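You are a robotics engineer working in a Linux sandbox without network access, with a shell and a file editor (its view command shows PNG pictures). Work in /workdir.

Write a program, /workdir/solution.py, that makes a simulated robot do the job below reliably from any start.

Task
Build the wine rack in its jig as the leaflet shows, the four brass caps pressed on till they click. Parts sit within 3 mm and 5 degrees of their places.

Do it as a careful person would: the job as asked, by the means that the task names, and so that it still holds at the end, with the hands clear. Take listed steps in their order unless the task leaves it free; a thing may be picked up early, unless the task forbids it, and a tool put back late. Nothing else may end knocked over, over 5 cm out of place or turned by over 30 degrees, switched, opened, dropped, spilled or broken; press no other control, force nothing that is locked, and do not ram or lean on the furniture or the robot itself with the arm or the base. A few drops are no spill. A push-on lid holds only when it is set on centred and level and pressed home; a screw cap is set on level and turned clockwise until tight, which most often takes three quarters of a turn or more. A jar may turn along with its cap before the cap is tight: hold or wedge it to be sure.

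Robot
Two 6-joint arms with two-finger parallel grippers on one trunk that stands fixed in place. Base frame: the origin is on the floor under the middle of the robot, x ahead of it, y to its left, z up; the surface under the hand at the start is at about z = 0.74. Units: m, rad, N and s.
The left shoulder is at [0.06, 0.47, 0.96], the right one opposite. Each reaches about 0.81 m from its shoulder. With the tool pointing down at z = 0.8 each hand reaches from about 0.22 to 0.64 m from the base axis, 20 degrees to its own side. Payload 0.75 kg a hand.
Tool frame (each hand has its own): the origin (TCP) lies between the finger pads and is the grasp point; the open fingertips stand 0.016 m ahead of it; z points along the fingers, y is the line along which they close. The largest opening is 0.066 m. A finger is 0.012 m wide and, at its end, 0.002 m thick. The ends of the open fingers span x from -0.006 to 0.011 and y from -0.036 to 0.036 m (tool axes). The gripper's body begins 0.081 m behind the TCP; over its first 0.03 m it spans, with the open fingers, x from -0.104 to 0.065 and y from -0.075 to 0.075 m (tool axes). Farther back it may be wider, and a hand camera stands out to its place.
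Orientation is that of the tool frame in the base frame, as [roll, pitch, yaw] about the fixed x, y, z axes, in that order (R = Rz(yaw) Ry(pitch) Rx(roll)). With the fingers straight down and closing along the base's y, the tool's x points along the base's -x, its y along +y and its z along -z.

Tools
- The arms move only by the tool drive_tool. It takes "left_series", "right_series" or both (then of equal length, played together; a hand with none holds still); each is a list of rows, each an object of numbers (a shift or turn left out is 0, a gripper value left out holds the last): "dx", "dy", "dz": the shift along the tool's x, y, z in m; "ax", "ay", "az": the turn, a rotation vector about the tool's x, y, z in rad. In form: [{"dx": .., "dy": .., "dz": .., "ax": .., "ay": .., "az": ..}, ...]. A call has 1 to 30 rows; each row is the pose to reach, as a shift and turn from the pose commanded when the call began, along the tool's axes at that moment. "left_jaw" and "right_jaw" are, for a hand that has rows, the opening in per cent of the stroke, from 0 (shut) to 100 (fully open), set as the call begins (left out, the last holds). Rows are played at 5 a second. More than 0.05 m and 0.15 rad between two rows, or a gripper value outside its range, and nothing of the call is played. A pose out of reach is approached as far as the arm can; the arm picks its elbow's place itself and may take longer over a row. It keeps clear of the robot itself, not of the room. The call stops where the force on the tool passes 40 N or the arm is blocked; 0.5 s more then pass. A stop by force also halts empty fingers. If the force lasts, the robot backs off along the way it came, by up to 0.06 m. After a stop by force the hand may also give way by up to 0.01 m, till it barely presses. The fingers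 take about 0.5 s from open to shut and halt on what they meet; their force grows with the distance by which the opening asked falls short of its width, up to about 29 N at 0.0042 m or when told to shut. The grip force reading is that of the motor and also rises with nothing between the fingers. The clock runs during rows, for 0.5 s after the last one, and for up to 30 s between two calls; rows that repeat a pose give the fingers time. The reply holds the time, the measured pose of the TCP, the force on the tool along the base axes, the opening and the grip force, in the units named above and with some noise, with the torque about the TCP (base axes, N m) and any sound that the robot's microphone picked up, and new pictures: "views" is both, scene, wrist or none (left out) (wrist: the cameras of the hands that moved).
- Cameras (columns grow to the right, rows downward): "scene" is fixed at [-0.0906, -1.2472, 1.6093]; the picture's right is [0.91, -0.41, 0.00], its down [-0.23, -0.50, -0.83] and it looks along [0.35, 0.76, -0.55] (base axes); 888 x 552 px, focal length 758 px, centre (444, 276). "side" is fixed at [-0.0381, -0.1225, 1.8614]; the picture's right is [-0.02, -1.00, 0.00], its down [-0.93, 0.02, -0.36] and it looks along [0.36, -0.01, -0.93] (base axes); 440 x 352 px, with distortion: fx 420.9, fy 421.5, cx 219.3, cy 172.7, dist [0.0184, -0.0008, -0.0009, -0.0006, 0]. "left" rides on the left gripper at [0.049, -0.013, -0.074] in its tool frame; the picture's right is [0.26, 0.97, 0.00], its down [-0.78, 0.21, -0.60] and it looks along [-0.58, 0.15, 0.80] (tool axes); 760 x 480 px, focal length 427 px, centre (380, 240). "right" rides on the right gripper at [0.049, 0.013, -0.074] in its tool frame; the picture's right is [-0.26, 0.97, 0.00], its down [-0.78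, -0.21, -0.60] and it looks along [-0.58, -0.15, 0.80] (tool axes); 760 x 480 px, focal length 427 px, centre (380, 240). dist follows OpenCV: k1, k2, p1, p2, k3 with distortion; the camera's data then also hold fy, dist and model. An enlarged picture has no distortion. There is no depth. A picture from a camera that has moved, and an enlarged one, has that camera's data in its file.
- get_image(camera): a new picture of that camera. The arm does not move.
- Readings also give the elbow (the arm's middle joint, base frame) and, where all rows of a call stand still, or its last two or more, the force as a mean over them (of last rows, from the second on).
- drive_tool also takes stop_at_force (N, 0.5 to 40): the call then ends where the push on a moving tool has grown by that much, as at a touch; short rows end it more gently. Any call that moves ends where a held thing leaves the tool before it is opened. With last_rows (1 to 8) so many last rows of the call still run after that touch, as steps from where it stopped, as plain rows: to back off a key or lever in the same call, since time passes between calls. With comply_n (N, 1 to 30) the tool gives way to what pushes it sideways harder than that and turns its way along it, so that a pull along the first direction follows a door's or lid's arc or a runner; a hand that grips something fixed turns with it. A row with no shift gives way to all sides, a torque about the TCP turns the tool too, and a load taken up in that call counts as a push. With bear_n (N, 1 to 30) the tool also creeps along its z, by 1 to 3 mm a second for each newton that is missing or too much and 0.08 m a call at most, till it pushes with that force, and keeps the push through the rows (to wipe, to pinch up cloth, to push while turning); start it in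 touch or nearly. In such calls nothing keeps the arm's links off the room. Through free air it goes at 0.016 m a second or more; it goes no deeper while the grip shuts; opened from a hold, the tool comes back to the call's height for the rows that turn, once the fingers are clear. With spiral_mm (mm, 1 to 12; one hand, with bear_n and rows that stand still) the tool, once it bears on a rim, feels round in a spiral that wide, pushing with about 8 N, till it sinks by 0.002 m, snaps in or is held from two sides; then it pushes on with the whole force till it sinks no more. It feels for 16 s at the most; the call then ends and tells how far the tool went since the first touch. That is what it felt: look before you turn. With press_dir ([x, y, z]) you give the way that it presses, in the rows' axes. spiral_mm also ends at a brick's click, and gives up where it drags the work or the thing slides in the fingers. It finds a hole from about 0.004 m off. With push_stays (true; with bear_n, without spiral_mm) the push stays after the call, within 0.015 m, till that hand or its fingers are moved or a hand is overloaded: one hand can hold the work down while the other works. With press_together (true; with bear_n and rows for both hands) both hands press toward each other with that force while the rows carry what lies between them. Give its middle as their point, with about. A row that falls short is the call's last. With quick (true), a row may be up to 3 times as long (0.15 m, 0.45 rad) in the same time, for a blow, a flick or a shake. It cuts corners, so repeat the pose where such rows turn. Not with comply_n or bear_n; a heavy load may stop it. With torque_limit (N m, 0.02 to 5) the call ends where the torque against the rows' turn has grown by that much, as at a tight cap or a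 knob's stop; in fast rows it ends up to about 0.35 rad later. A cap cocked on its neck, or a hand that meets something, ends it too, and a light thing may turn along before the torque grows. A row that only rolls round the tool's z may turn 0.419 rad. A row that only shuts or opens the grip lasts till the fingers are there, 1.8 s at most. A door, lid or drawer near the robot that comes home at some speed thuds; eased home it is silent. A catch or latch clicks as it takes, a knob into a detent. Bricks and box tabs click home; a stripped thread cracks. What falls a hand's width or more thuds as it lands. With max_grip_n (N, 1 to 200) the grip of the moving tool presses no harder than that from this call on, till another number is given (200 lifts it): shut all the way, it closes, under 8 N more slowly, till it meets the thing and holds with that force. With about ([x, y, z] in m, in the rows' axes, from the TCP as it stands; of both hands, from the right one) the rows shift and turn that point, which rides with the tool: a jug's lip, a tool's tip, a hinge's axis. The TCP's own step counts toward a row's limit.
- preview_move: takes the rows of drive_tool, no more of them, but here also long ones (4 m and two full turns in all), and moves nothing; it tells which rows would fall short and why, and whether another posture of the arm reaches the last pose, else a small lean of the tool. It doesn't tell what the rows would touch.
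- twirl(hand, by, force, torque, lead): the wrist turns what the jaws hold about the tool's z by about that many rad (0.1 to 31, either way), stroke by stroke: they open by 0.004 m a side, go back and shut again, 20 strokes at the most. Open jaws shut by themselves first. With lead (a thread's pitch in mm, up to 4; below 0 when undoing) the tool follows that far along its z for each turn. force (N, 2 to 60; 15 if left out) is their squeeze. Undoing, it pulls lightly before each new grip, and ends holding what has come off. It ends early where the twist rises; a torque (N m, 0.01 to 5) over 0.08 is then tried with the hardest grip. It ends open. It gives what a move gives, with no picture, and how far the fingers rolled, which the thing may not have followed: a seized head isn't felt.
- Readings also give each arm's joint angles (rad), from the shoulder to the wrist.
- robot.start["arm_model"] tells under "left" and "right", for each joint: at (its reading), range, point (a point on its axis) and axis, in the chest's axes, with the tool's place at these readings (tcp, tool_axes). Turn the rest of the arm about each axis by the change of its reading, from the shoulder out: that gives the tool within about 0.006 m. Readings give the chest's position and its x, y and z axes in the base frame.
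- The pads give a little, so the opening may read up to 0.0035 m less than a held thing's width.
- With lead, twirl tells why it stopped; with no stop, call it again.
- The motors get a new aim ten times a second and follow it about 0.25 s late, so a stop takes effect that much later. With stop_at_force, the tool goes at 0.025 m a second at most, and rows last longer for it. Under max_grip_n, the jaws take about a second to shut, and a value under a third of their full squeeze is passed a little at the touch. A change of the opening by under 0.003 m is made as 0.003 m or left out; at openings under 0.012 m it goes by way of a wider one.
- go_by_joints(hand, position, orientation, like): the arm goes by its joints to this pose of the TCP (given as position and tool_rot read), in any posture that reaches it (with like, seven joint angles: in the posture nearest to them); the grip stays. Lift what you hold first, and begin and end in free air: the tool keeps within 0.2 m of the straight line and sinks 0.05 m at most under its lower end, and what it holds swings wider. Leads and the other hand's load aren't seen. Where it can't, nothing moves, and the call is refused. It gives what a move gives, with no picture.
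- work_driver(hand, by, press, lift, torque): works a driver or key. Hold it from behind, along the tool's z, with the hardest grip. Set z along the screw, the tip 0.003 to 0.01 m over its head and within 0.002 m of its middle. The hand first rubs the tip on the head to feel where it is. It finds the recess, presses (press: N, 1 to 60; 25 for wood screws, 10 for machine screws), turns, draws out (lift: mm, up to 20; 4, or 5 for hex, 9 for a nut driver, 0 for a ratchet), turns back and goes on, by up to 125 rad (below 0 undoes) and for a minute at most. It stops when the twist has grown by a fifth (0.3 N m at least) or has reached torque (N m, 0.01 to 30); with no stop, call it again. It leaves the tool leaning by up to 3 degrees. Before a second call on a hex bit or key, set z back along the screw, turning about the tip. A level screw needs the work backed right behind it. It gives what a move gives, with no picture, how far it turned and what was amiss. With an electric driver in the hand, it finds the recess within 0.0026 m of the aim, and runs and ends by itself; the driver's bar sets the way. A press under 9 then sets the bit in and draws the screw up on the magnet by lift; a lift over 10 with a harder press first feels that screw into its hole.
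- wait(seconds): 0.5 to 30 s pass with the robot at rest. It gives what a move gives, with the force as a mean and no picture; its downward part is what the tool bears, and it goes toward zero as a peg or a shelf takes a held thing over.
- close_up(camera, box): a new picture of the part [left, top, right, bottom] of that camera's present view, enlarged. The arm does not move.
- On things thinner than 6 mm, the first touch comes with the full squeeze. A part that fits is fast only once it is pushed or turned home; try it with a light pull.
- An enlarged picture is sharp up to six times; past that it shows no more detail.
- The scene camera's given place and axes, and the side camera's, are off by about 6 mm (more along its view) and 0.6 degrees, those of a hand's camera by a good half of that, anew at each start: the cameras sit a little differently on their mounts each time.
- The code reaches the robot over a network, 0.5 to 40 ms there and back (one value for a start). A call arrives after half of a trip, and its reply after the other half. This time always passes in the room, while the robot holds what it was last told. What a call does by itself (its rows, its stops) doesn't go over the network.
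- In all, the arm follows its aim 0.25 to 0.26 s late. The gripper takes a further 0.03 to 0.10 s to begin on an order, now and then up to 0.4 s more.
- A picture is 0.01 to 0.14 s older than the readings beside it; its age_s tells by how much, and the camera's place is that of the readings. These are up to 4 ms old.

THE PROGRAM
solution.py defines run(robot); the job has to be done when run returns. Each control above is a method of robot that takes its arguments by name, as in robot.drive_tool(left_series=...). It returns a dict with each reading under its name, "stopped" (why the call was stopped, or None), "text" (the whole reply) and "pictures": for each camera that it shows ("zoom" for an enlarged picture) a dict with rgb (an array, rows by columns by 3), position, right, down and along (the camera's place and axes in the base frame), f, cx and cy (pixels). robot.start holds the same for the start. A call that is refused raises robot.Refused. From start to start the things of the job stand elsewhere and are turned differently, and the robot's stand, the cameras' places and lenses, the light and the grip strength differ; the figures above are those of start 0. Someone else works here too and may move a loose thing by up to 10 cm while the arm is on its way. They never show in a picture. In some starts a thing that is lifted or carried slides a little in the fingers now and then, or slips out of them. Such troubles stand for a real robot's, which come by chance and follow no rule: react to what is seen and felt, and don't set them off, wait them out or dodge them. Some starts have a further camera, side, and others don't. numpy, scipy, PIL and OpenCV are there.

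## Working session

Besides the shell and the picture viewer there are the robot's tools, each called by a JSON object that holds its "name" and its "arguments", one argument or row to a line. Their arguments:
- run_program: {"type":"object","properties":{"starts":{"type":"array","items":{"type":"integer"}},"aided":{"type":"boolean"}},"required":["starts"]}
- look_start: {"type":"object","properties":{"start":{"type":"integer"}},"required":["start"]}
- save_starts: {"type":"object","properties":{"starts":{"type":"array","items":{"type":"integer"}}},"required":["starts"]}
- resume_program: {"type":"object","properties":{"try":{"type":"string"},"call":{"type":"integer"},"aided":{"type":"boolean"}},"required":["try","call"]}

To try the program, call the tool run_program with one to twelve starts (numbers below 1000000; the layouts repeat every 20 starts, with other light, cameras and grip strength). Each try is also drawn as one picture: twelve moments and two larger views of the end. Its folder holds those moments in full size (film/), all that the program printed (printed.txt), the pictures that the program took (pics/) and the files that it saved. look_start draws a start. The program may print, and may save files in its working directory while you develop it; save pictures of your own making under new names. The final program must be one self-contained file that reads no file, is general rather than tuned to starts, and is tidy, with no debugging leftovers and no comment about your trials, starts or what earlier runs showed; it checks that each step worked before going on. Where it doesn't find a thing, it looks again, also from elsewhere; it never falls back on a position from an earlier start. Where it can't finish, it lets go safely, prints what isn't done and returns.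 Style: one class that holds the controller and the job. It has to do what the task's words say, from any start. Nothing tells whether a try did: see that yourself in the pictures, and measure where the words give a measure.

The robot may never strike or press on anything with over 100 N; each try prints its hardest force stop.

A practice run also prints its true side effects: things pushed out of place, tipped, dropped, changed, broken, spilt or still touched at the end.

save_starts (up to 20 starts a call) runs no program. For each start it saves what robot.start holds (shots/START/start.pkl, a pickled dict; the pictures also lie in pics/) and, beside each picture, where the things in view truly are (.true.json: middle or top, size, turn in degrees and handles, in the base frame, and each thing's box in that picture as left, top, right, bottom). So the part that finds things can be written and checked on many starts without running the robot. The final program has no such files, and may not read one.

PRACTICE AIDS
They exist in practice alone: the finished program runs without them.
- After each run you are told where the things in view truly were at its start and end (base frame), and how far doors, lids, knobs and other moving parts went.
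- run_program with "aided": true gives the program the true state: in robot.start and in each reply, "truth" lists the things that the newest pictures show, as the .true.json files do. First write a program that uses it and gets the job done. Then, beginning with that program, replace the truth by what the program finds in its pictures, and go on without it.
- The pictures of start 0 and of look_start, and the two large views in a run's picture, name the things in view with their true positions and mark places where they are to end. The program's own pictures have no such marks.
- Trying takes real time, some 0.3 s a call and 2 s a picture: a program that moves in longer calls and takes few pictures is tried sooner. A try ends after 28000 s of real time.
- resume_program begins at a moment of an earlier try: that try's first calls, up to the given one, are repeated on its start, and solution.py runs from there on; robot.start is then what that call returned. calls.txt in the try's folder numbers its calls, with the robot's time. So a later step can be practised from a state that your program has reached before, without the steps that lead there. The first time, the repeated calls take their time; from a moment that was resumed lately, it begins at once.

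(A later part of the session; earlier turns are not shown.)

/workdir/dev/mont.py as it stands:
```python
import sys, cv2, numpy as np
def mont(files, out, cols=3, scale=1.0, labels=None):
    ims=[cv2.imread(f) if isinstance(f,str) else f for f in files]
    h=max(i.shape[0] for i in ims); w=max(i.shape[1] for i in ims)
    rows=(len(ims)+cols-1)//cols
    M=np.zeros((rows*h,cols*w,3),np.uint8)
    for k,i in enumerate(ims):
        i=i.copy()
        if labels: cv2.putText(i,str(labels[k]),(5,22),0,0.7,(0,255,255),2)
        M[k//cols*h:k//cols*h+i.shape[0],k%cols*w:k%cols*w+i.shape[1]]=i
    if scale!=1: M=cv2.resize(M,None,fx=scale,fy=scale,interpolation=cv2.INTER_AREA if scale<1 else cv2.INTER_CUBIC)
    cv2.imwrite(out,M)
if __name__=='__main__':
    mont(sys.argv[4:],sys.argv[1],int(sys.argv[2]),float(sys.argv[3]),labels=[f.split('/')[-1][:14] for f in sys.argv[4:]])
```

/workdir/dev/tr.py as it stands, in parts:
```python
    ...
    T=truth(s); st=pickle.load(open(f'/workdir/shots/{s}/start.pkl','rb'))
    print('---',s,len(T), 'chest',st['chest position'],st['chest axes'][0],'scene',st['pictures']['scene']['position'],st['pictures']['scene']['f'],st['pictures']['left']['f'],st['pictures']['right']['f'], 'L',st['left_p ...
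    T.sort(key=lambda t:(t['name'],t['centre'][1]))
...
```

View /workdir/dev/m1.png

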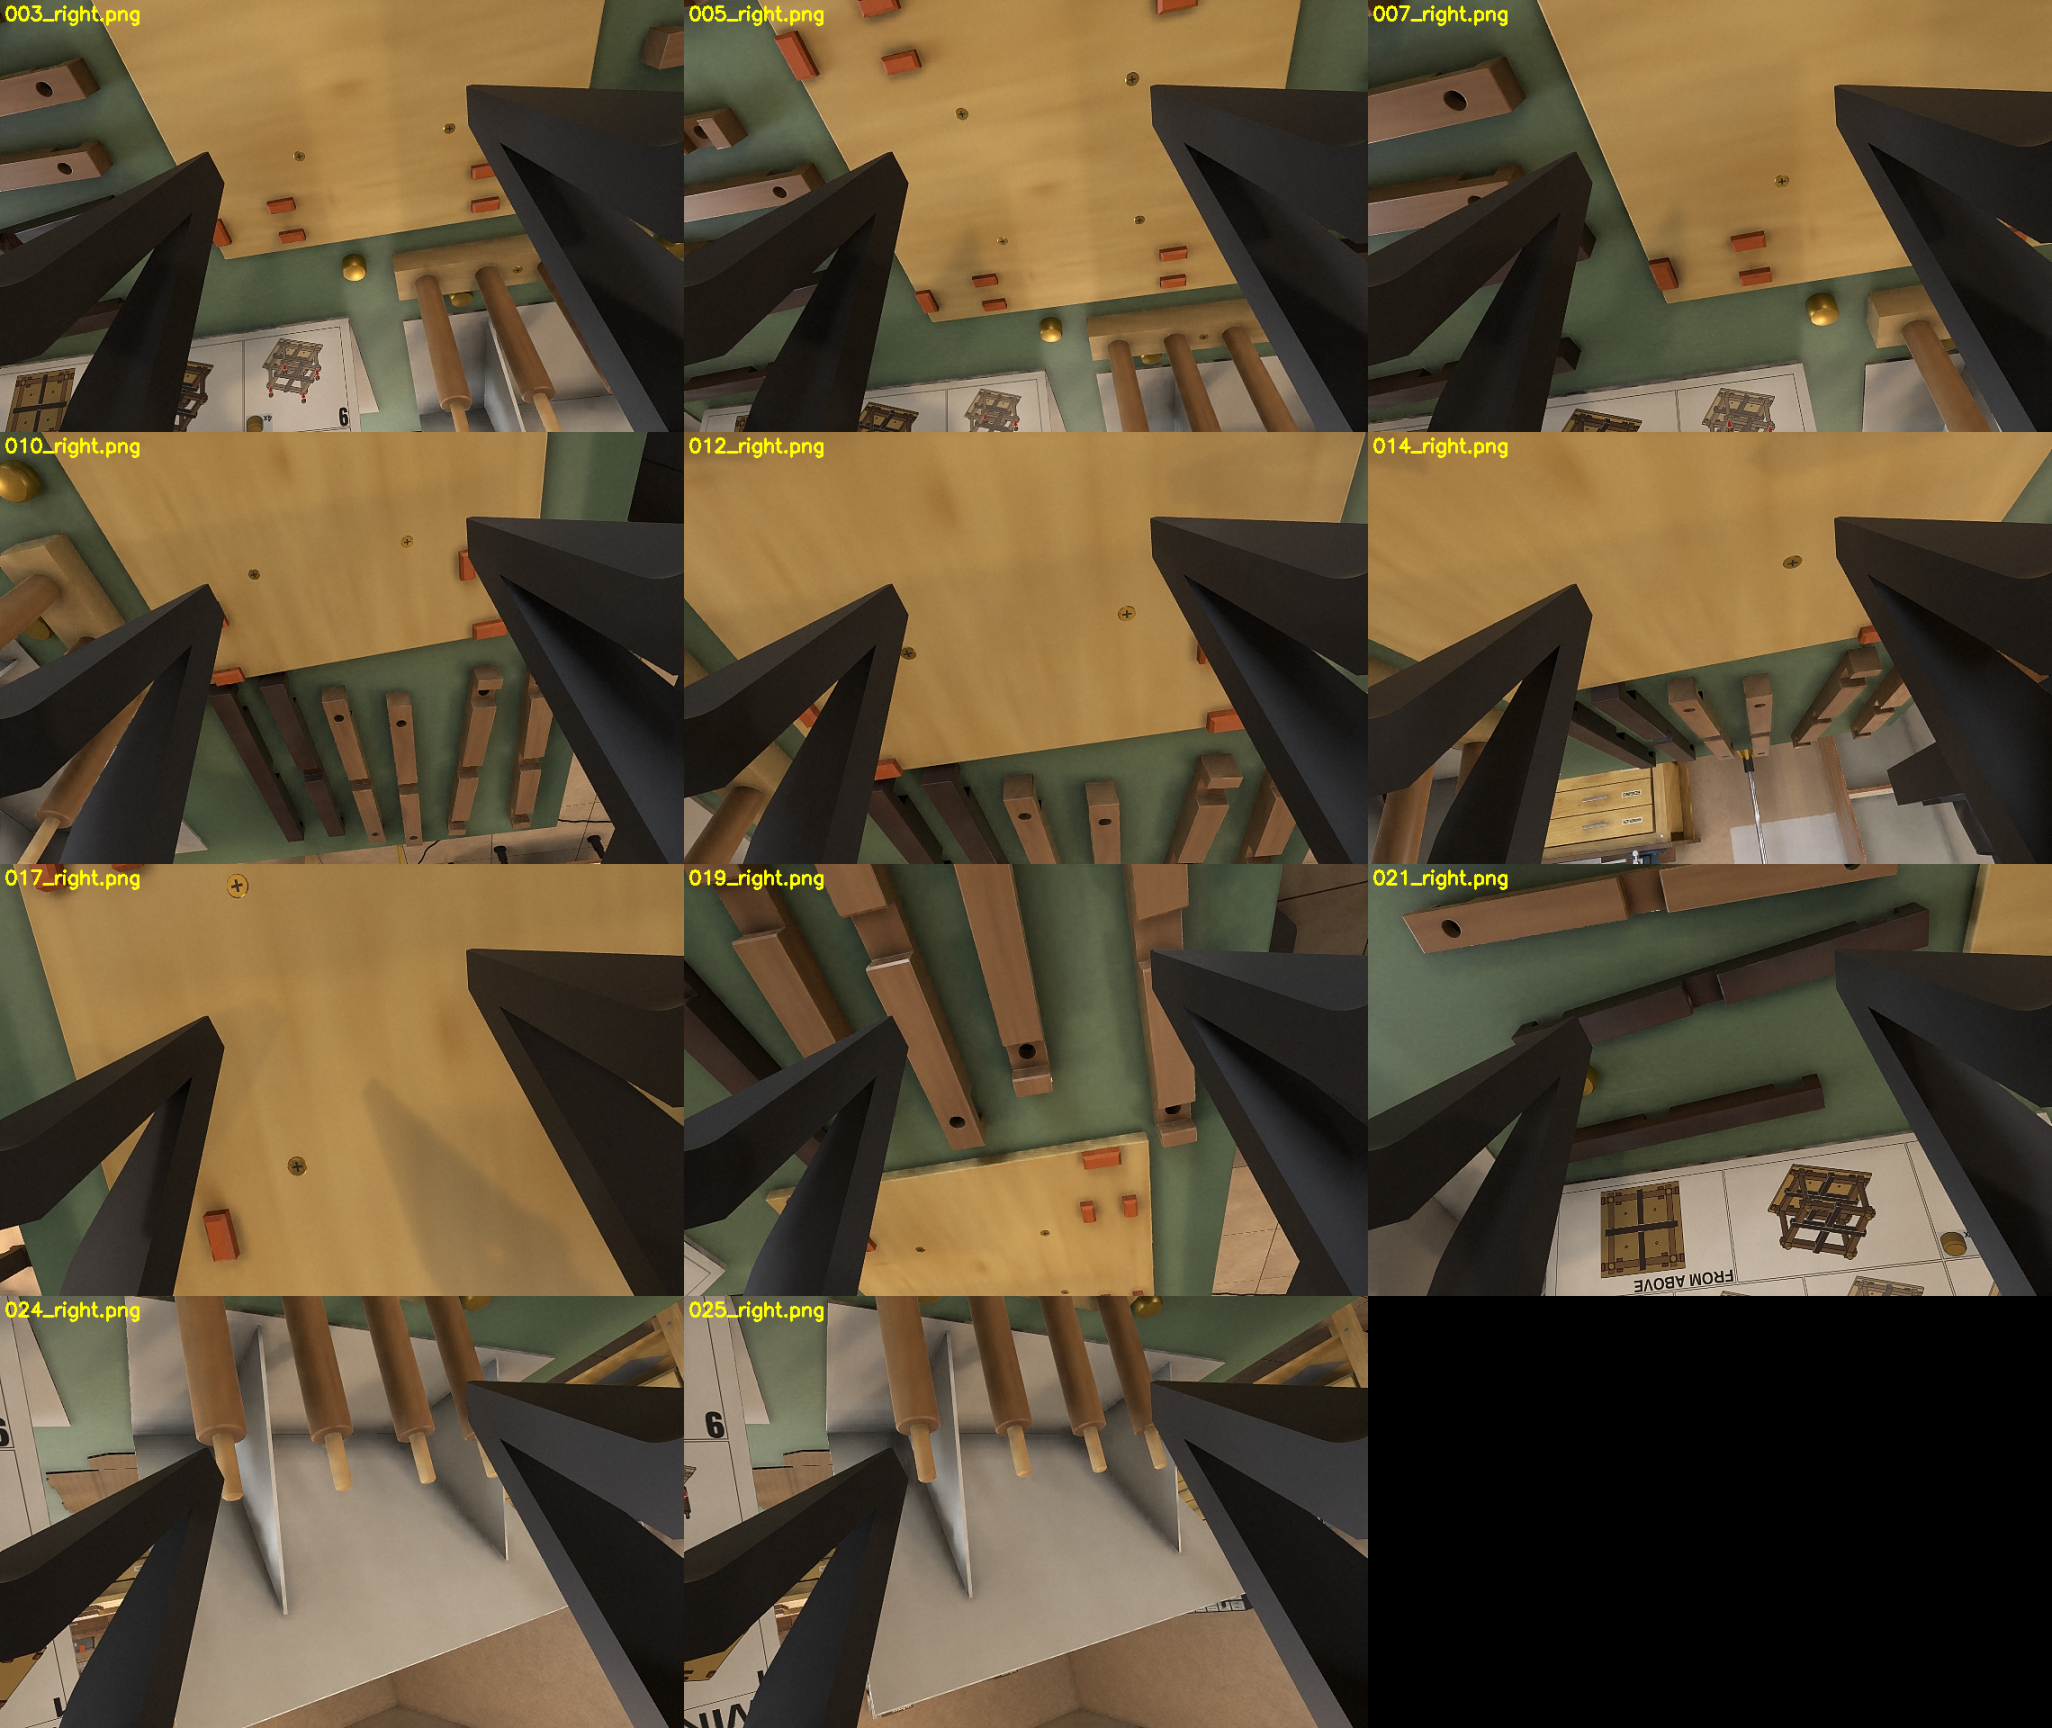

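View /workdir/runs/003_start0/film.png

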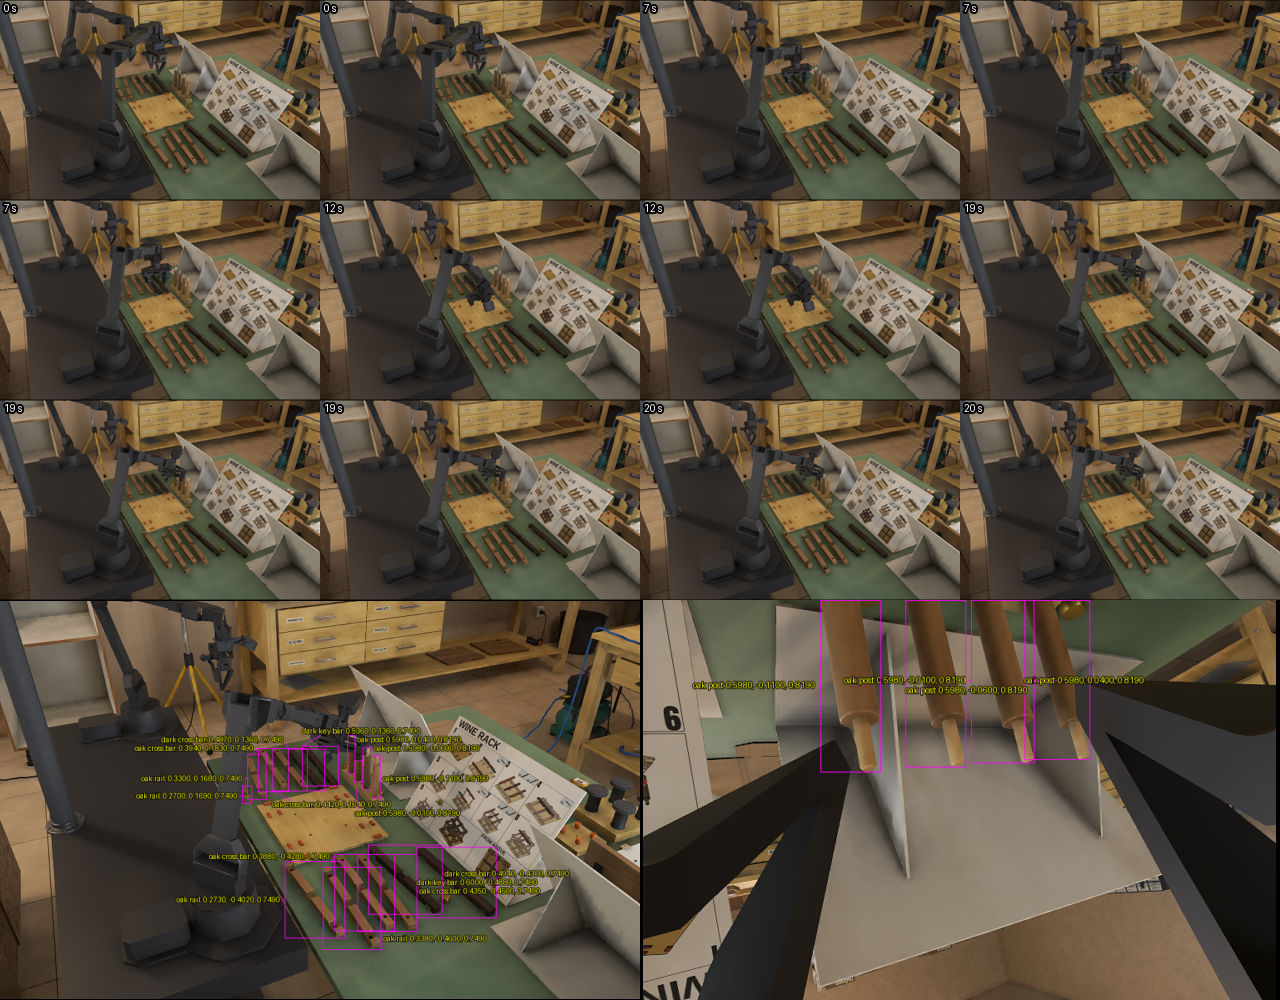

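```bash
cd /workdir; cat > dev/u.py <<'E'
import numpy as np, time, os, sys, pickle, json, cv2
from scipy.spatial.transform import Rotation as Ro
def pose(r,h):
    return np.array(r[h+'_position']), Ro.from_euler('xyz', r[h+'_tool_rot']).as_matrix()
def down(yaw=0,tilt=(0,0,0)):
    return Ro.from_rotvec(tilt).as_matrix()@Ro.from_euler('z',yaw).as_matrix()@np.diag([-1.,1,-1])
def proj(c,P):
    P=np.atleast_2d(P)-np.array(c['position']); z=P@np.array(c['along'])
    return np.stack([c['cx']+c['f']*(P@np.array(c['right']))/z, c['cy']+c['f']*(P@np.array(c['down']))/z],1)
def back(c,uv,z):
    uv=np.atleast_2d(uv)
    d=np.array(c['along'])+np.outer((uv[:,0]-c['cx'])/c['f'],c['right'])+np.outer((uv[:,1]-c['cy'])/c['f'],c['down'])
    return np.array(c['position'])+d*((z-c['position'][2])/d[:,2])[:,None]
def load(f):
    c=json.load(open(f.replace('.png','.json'))); c['rgb']=cv2.imread(f)[:,:,::-1].copy(); return c
def zoom(robot,cam,c,P,k):
    u,v=proj(c,P)[0]; H,W=c['rgb'].shape[:2]; w,h=W/k/2,H/k/2
    u=np.clip(u,w,W-w); v=np.clip(v,h,H-h)
    return robot.close_up(camera=cam,box=[int(u-w),int(v-h),int(u+w),int(v+h)])['pictures']['zoom']
def go(robot,h,p,R,verbose=True):
    p=np.array(p)
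    r=robot.go_by_joints(hand=h,position=list(map(float,p)),orientation=list(map(float,Ro.from_matrix(R).as_euler('xyz'))))
    pp,RR=pose(r,h)
    if verbose: print('go',h,p,'err',np.round((pp-p)*1000,1),np.round(np.degrees(Ro.from_matrix(RR@R.T).as_rotvec()),2),'t',r['time'], r[h+'_contact_force'], r[h+'_joint angles'])
    return r
E
cat > solution.py <<'E'
import sys; sys.path.insert(0,'/workdir/dev')
from u import *
def run(robot):
    go(robot,'left',[0.2,0.45,1.05],down())
    go(robot,'right',[0.2,-0.7,1.05],down())
    c=robot.get_image(camera='scene')['pictures']['scene']
    s=robot.get_image(camera='side')['pictures']['side']
    for P,k in [([0.41,-0.13,0.75],2.8),([0.33,-0.22,0.75],6),([0.5,-0.22,0.75],6),([0.33,-0.04,0.75],6),([0.5,-0.04,0.75],6),([0.598,-0.035,0.82],3.5),([0.41,-0.44,0.75],2.4)]:
        zoom(robot,'side',s,P,k)
    for P,k in [([0.41,-0.13,0.75],4),([0.598,-0.035,0.82],4.5),([0.3,-0.5,0.75],6),([0.4,-0.5,0.75],6),([0.55,-0.5,0.75],6)]:
        zoom(robot,'scene',c,P,k)
    # near views
    for p,yaw,tilt,pts in [([0.30,-0.52,0.82],0,(0,0,0),[[0.338,-0.56,0.75],[0.338,-0.46,0.75],[0.388,-0.528,0.75]]),
                       ([0.33,-0.26,0.82],0,(0,0,0),[[0.32,-0.25,0.75]]),
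                       ([0.44,-0.52,0.80],0,(0,-0.4,0),[[0.49,-0.53,0.75],[0.55,-0.45,0.75]]),
                       ([0.50,-0.12,0.80],0.3,(0,-0.3,0),[[0.598,-0.11,0.77],[0.57,-0.15,0.75]])]:
        go(robot,'right',p,down(yaw,tilt))
        w=robot.get_image(camera='right')['pictures']['right']
        for P in pts: zoom(robot,'right',w,P,3)
E
```

```text
(no output)
```

{"name": "run_program", "arguments": {
  "starts": [0]
}}

```text
start 0: the program ran to its end; ended at 12 s after 32 calls; force stops 0; side effects: none; picture: runs/004_start0/film.png
truly, at the start (base frame, m): oak rail middle [0.27, 0.169, 0.749], turned -92.0 degrees; oak rail middle [0.338, -0.46, 0.749], turned -91.0 degrees; oak cross bar middle [0.435, -0.45, 0.749], turned -92.0 degrees; oak cross bar middle [0.394, 0.183, 0.749], turned -93.0 degrees; dark cross bar middle [0.487, 0.136, 0.749], turned -91.0 degrees; dark key bar middle [0.6, -0.488, 0.749], turned 95.0 degrees; oak rail middle [0.33, 0.168, 0.749], turned -98.0 degrees; oak rail middle [0.273, -0.402, 0.749], turned -86.0 degrees; oak cross bar middle [0.388, -0.428, 0.749], turned -90.0 degrees; oak cross bar middle [0.442, 0.164, 0.749], turned -91.0 degrees; dark cross bar middle [0.494, -0.43, 0.749], turned -84.0 degrees; dark key bar middle [0.536, 0.136, 0.749], turned -92.0 degrees; oak post middle [0.598, 0.04, 0.819], turned 90.0 degrees; oak post middle [0.598, -0.01, 0.819], turned 90.0 degrees; oak post middle [0.598, -0.06, 0.819], turned 90.0 degrees; oak post middle [0.598, -0.11, 0.819], turned 90.0 degrees
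truly, at the end (base frame, m): oak rail middle [0.27, 0.169, 0.749], turned -92.0 degrees; oak rail middle [0.338, -0.46, 0.749], turned -91.0 degrees; oak cross bar middle [0.435, -0.45, 0.749], turned -92.0 degrees; oak cross bar middle [0.394, 0.183, 0.749], turned -93.0 degrees; dark cross bar middle [0.487, 0.136, 0.749], turned -91.0 degrees; dark key bar middle [0.6, -0.488, 0.749], turned 95.0 degrees; oak rail middle [0.33, 0.168, 0.749], turned -98.0 degrees; oak rail middle [0.273, -0.402, 0.749], turned -86.0 degrees; oak cross bar middle [0.388, -0.428, 0.749], turned -90.0 degrees; oak cross bar middle [0.442, 0.164, 0.749], turned -91.0 degrees; dark cross bar middle [0.494, -0.43, 0.749], turned -84.0 degrees; dark key bar middle [0.536, 0.136, 0.749], turned -92.0 degrees; oak post middle [0.598, 0.04, 0.819], turned 90.0 degrees; oak post middle [0.598, -0.01, 0.819], turned 90.0 degrees; oak post middle [0.598, -0.06, 0.819], turned 90.0 degrees; oak post middle [0.598, -0.11, 0.819], turned 90.0 degrees
go left [0.2  0.45 1.05] err [ 2.5 -1.2 -1.4] [ 0.09  0.52 -0.02] t 2.0 [8.2, -3.5, 4.9] [0.147, -0.719, 0.0, 2.213, 0.0, 1.66, 0.147]
go right [ 0.2  -0.7   1.05] err [ 2.5 -0.9 -6.8] [ 1.18  0.8  -0.04] t 4.7 [8.2, -11.2, 6.5] [-1.018, -0.271, 0.0, 1.915, -0.002, 1.522, -1.019]
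go right [ 0.3  -0.52  0.82] err [ 1.1 -1.1  1.4] [-0.21 -0.11  0.09] t 6.8 [3.2, -1.1, 6.9] [-0.206, 0.014, 0.0, 2.473, -0.003, 0.653, -0.206]
go right [ 0.33 -0.26  0.82] err [-3.5 -4.5 -3.2] [-0.61  0.51  0.21] t 8.6 [-10.6, -8.3, 1.7] [0.66, 0.257, 0.0, 2.131, -0.005, 0.768, 0.658]
go right [ 0.44 -0.52  0.8 ] err [0.6 2.1 0.3] [0.08 0.23 0.13] t 10.3 [3.8, -1.1, 5.6] [-0.157, 0.276, 0.0, 2.269, 0.293, 0.216, -0.435]
go right [ 0.5  -0.12  0.8 ] err [-4.1 -4.5 -7.5] [-0.61  0.72  0.04] t 12.2 [-15.9, -15.1, 2.3] [0.742, 0.778, 0.0, 1.306, -0.262, 0.866, 0.588]
```

```bash
cd /workdir; ls runs/004*/pics/*.png; f=($(ls runs/004_start0/pics/*zoom.png)); python3 dev/mont.py dev/m1.png 4 1.1 ${f[@]:0:7};  python3 dev/mont.py dev/m2.png 2 1.1 ${f[@]:7:5}; python3 dev/mont.py dev/m3.png 3 0.85 ${f[@]:12:9}
```

```text
runs/004_start0/pics/000_left.png
runs/004_start0/pics/000_right.png
runs/004_start0/pics/000_scene.png
runs/004_start0/pics/000_side.png
runs/004_start0/pics/003_scene.png
runs/004_start0/pics/004_side.png
runs/004_start0/pics/005_zoom.png
runs/004_start0/pics/006_zoom.png
runs/004_start0/pics/007_zoom.png
runs/004_start0/pics/008_zoom.png
runs/004_start0/pics/009_zoom.png
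runs/004_start0/pics/010_zoom.png
runs/004_start0/pics/011_zoom.png
runs/004_start0/pics/012_zoom.png
runs/004_start0/pics/013_zoom.png
runs/004_start0/pics/014_zoom.png
runs/004_start0/pics/015_zoom.png
runs/004_start0/pics/016_zoom.png
runs/004_start0/pics/018_right.png
runs/004_start0/pics/019_zoom.png
runs/004_start0/pics/020_zoom.png
runs/004_start0/pics/021_zoom.png
runs/004_start0/pics/023_right.png
runs/004_start0/pics/024_zoom.png
runs/004_start0/pics/027_right.png
runs/004_start0/pics/028_zoom.png
runs/004_start0/pics/029_zoom.png
runs/004_start0/pics/031_right.png
runs/004_start0/pics/032_zoom.png
runs/004_start0/pics/033_zoom.png
```

View /workdir/dev/m1.png

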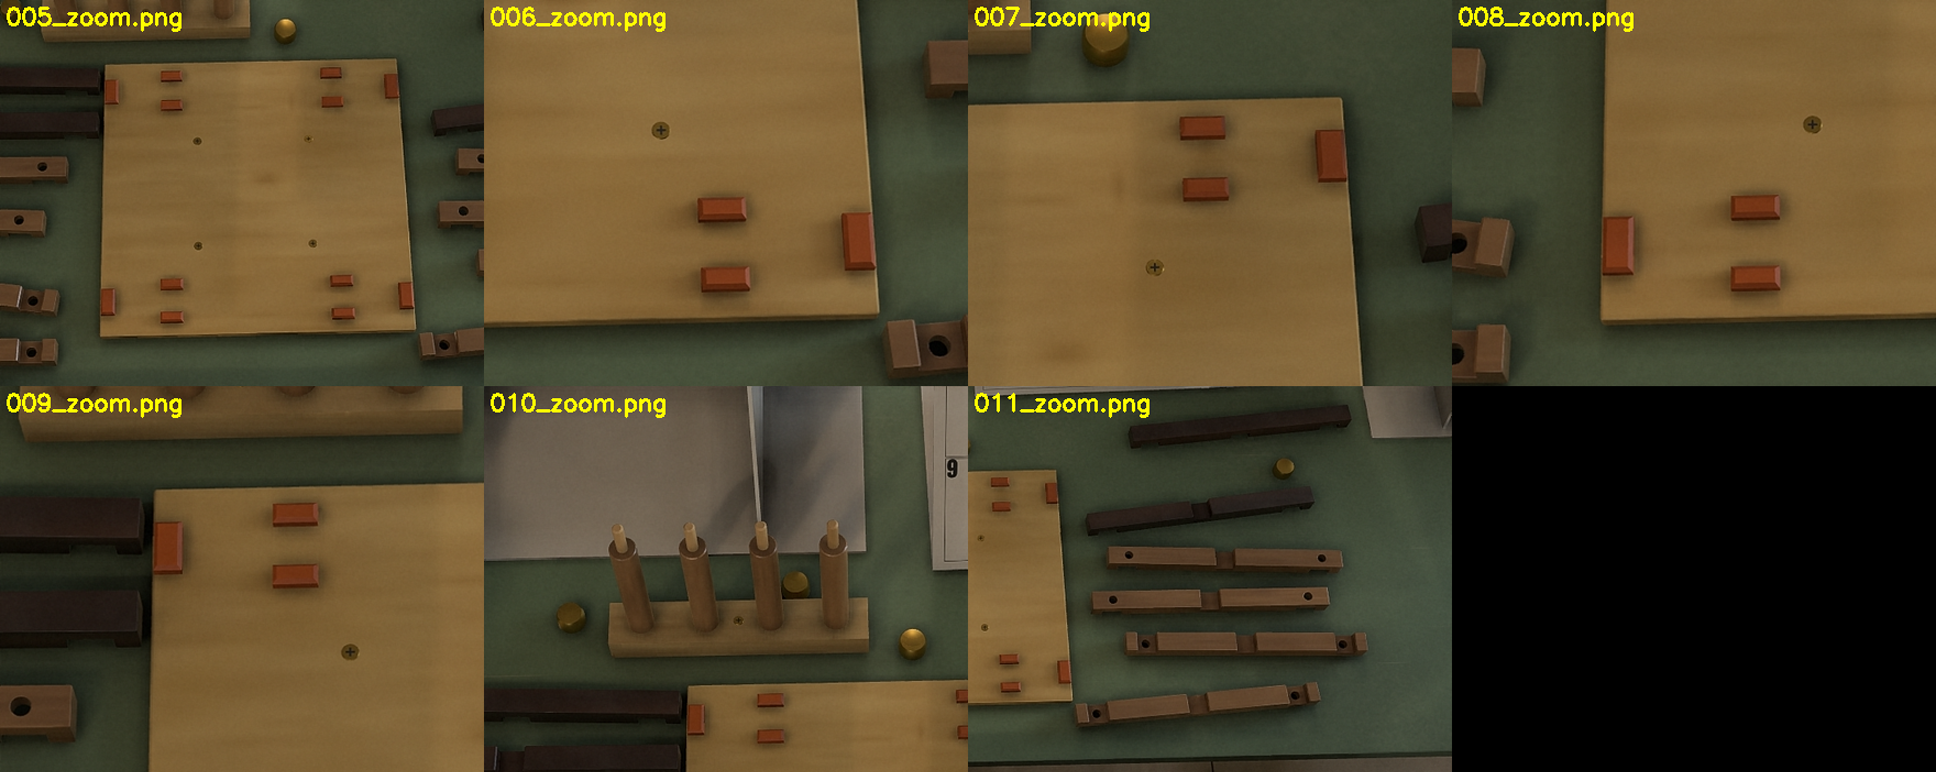

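View /workdir/dev/m2.png

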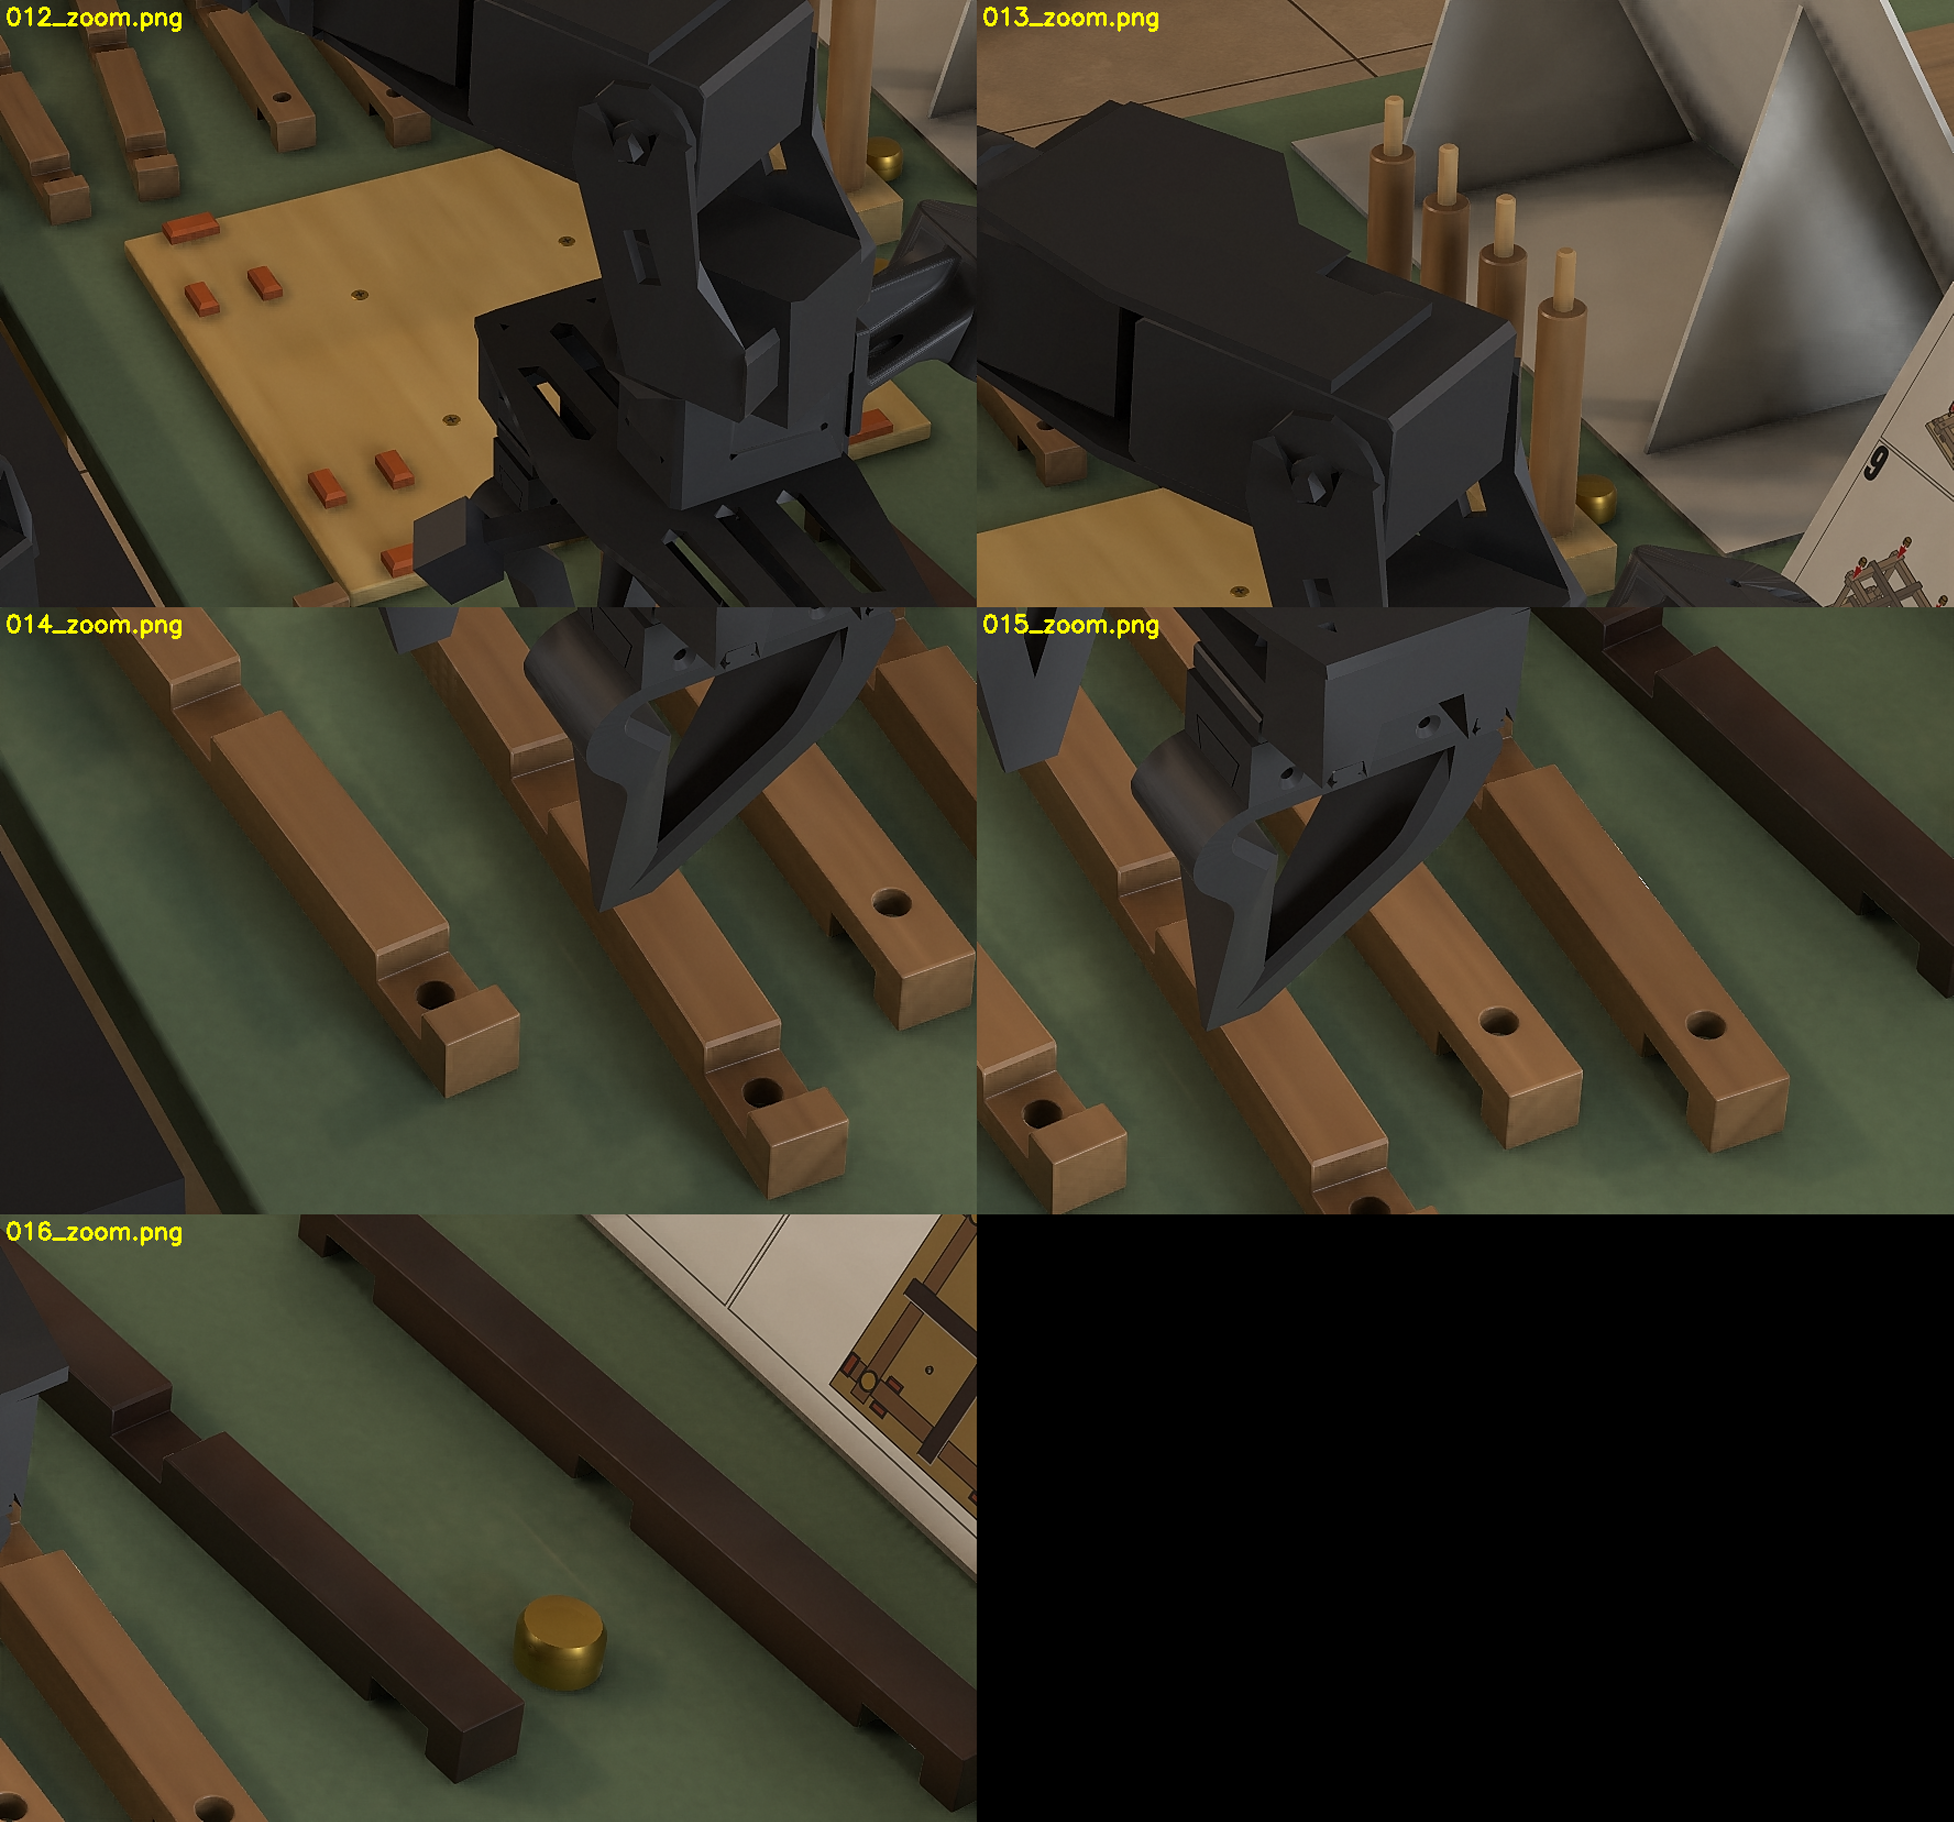

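View /workdir/dev/m3.png

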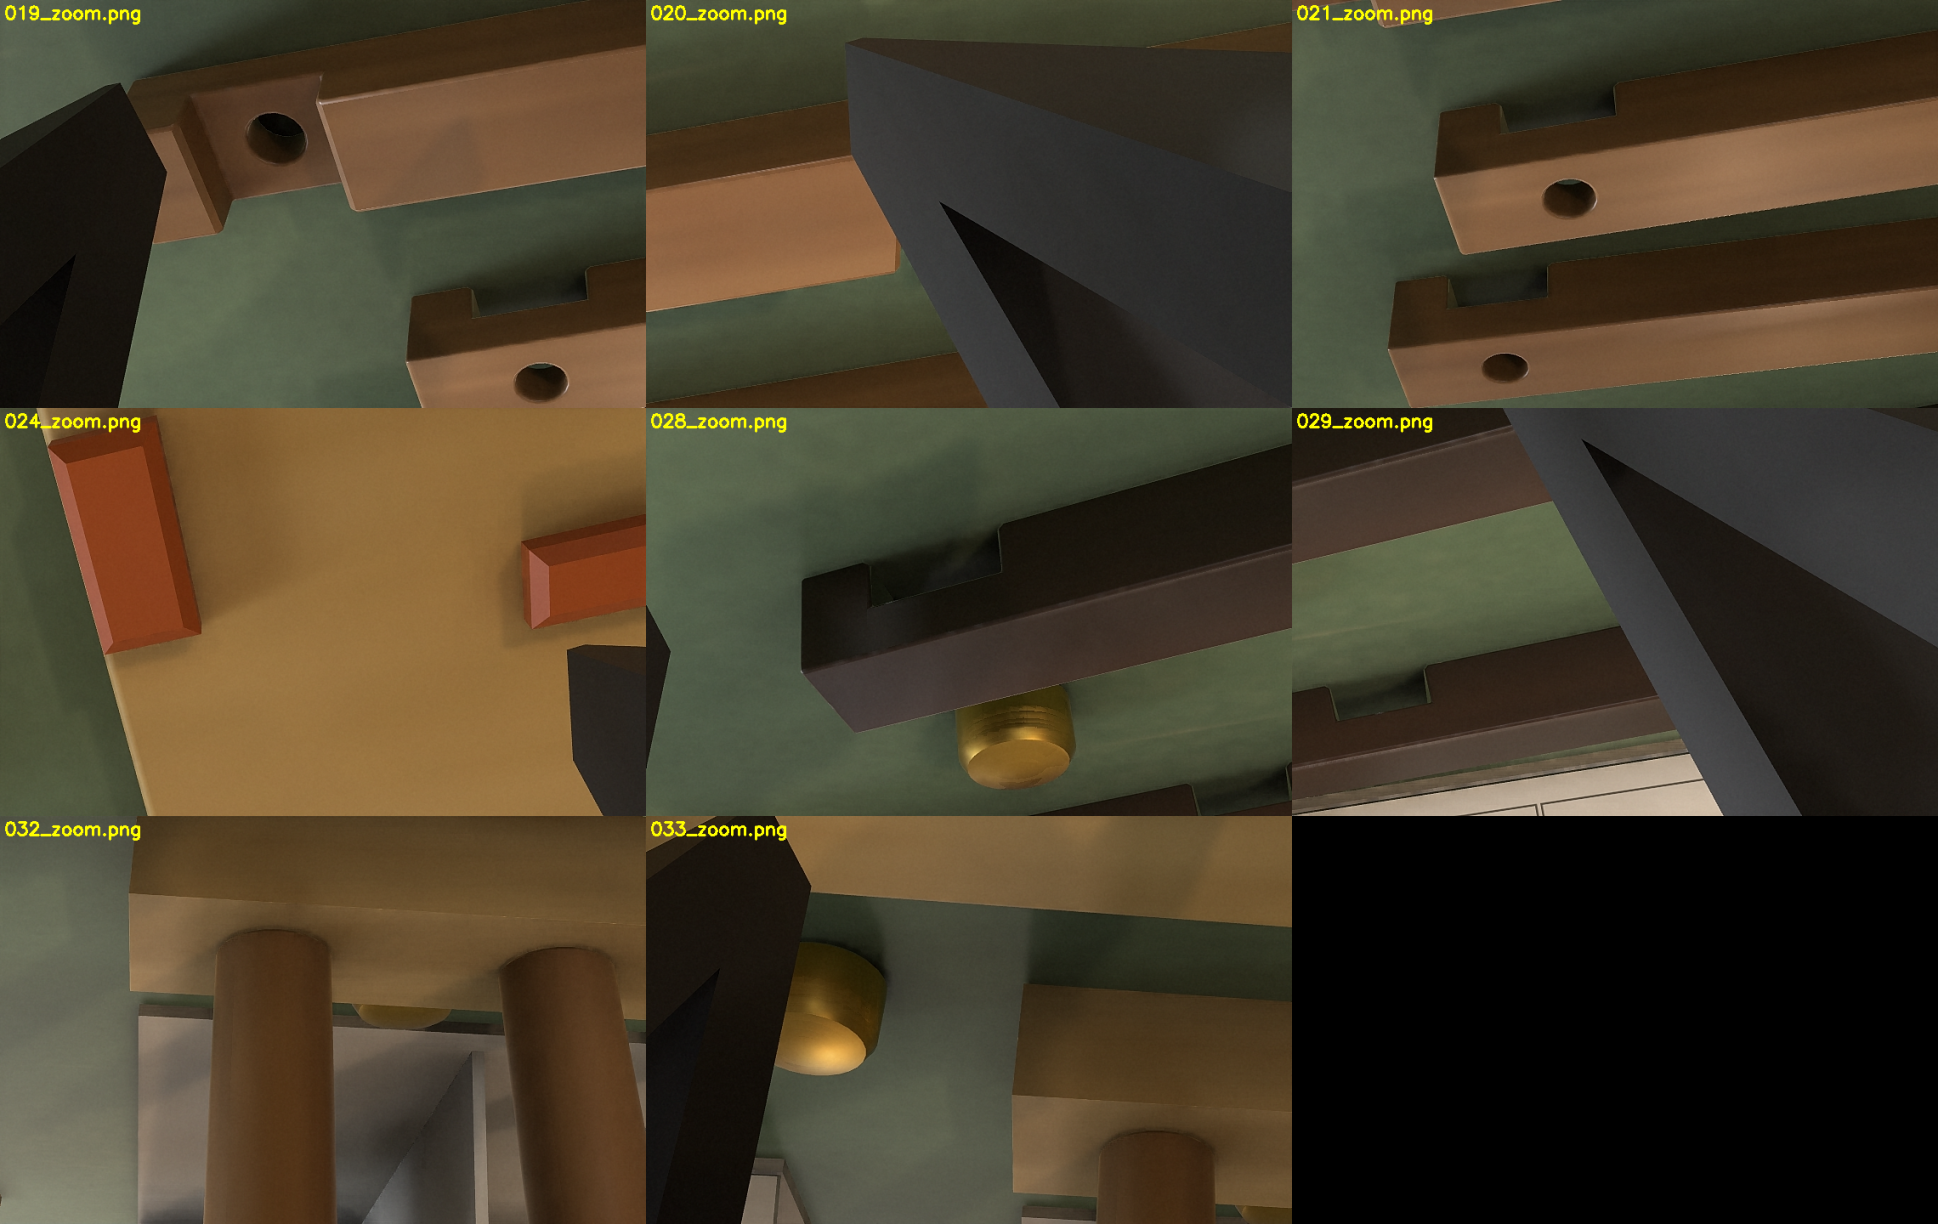

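```bash
cd /workdir; cat > dev/a1.py <<'E'
from u import *
np.set_printoptions(precision=4,suppress=True)
c=load('/workdir/runs/004_start0/pics/005_zoom.png')
print({k:v for k,v in c.items() if k!='rgb'})
im=c['rgb'].astype(float)
m=((im[...,0]>1.9*im[...,1])&(im[...,0]>70)).astype(np.uint8)
n,l,st,ce=cv2.connectedComponentsWithStats(m)
P=back(c,ce[1:][st[1:,4]>50],0.751); C=P.mean(0); print(C); print(P-C, st[1:][st[1:,4]>50])
print(back(c,np.array([[105,65],[397,58],[416,329],[100,335],[197,141],[308,138],[313,243],[198,245]])/1.1,0.748)-C)
c=load('/workdir/runs/004_start0/pics/011_zoom.png')
def B(p,z): return back(c,(np.array(p)-[968,386])/1.1,z)
print(B([[1092,599],[1113,600],[1201,599],[1221,599],[1308,597],[1329,596]],0.758))
c=load('/workdir/runs/004_start0/pics/010_zoom.png')
def B(p,z): return back(c,(np.array(p)-[484,386])/1.1,z)
print(B([[610,603],[868,598],[869,634],[609,639],[738,620]],0.763)-C)
print(B([[571,613],[795,581],[913,640]],0.756))
print(B([[617,527],[832,523]],0.893)-C)
E
cd dev; python3 a1.py
```

```text
{'position': [-0.0381, -0.1225, 1.8614], 'right': [-0.018, -0.9998, 0.0], 'down': [-0.9313, 0.0168, -0.3638], 'along': [0.3638, -0.0066, -0.9315], 'f': 1179.9, 'cx': 222.1, 'cy': 189.6, 'age_s': 0.102}
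[ 0.414  -0.1387  0.751 ]
[[ 0.1205 -0.076  -0.    ]
 [ 0.1196  0.0765 -0.    ]
 [ 0.1049 -0.1331 -0.    ]
 [ 0.1038  0.1337 -0.    ]
 [ 0.0896 -0.0759 -0.    ]
 [ 0.0897  0.0767 -0.    ]
 [-0.0889 -0.0768 -0.    ]
 [-0.0899  0.0763 -0.    ]
 [-0.1041 -0.1338 -0.    ]
 [-0.1055  0.1332 -0.    ]
 [-0.1194 -0.0771 -0.    ]
 [-0.1203  0.0763 -0.    ]] [[291  61  19   9 142]
 [147  65  18   8 134]
 [349  68  13  21 217]
 [ 96  73  11  21 196]
 [293  88  18  10 149]
 [146  91  18   8 121]
 [300 250  20  11 172]
 [146 254  19   9 165]
 [362 257  13  23 261]
 [ 92 263  12  23 233]
 [302 280  20   9 163]
 [146 283  19  10 159]]
[[ 0.1334  0.1397 -0.003 ]
 [ 0.1359 -0.1417 -0.003 ]
 [-0.1349 -0.1421 -0.003 ]
 [-0.1354  0.1385 -0.003 ]
 [ 0.0517  0.0516 -0.003 ]
 [ 0.0529 -0.0529 -0.003 ]
 [-0.0521 -0.0536 -0.003 ]
 [-0.0522  0.0512 -0.003 ]]
[[ 0.388  -0.3076  0.758 ]
 [ 0.3864 -0.33    0.758 ]
 [ 0.3859 -0.4241  0.758 ]
 [ 0.3855 -0.4455  0.758 ]
 [ 0.3861 -0.5389  0.758 ]
 [ 0.3868 -0.5615  0.758 ]]
[[ 0.199   0.1999  0.012 ]
 [ 0.1998 -0.0007  0.012 ]
 [ 0.1679 -0.0009  0.012 ]
 [ 0.1672  0.1995  0.012 ]
 [ 0.1821  0.1003  0.012 ]]
[[ 0.6088  0.0925  0.756 ]
 [ 0.6344 -0.0824  0.756 ]
 [ 0.58   -0.1737  0.756 ]]
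[[0.1828 0.1757 0.142 ]
 [0.1833 0.0253 0.142 ]]
```

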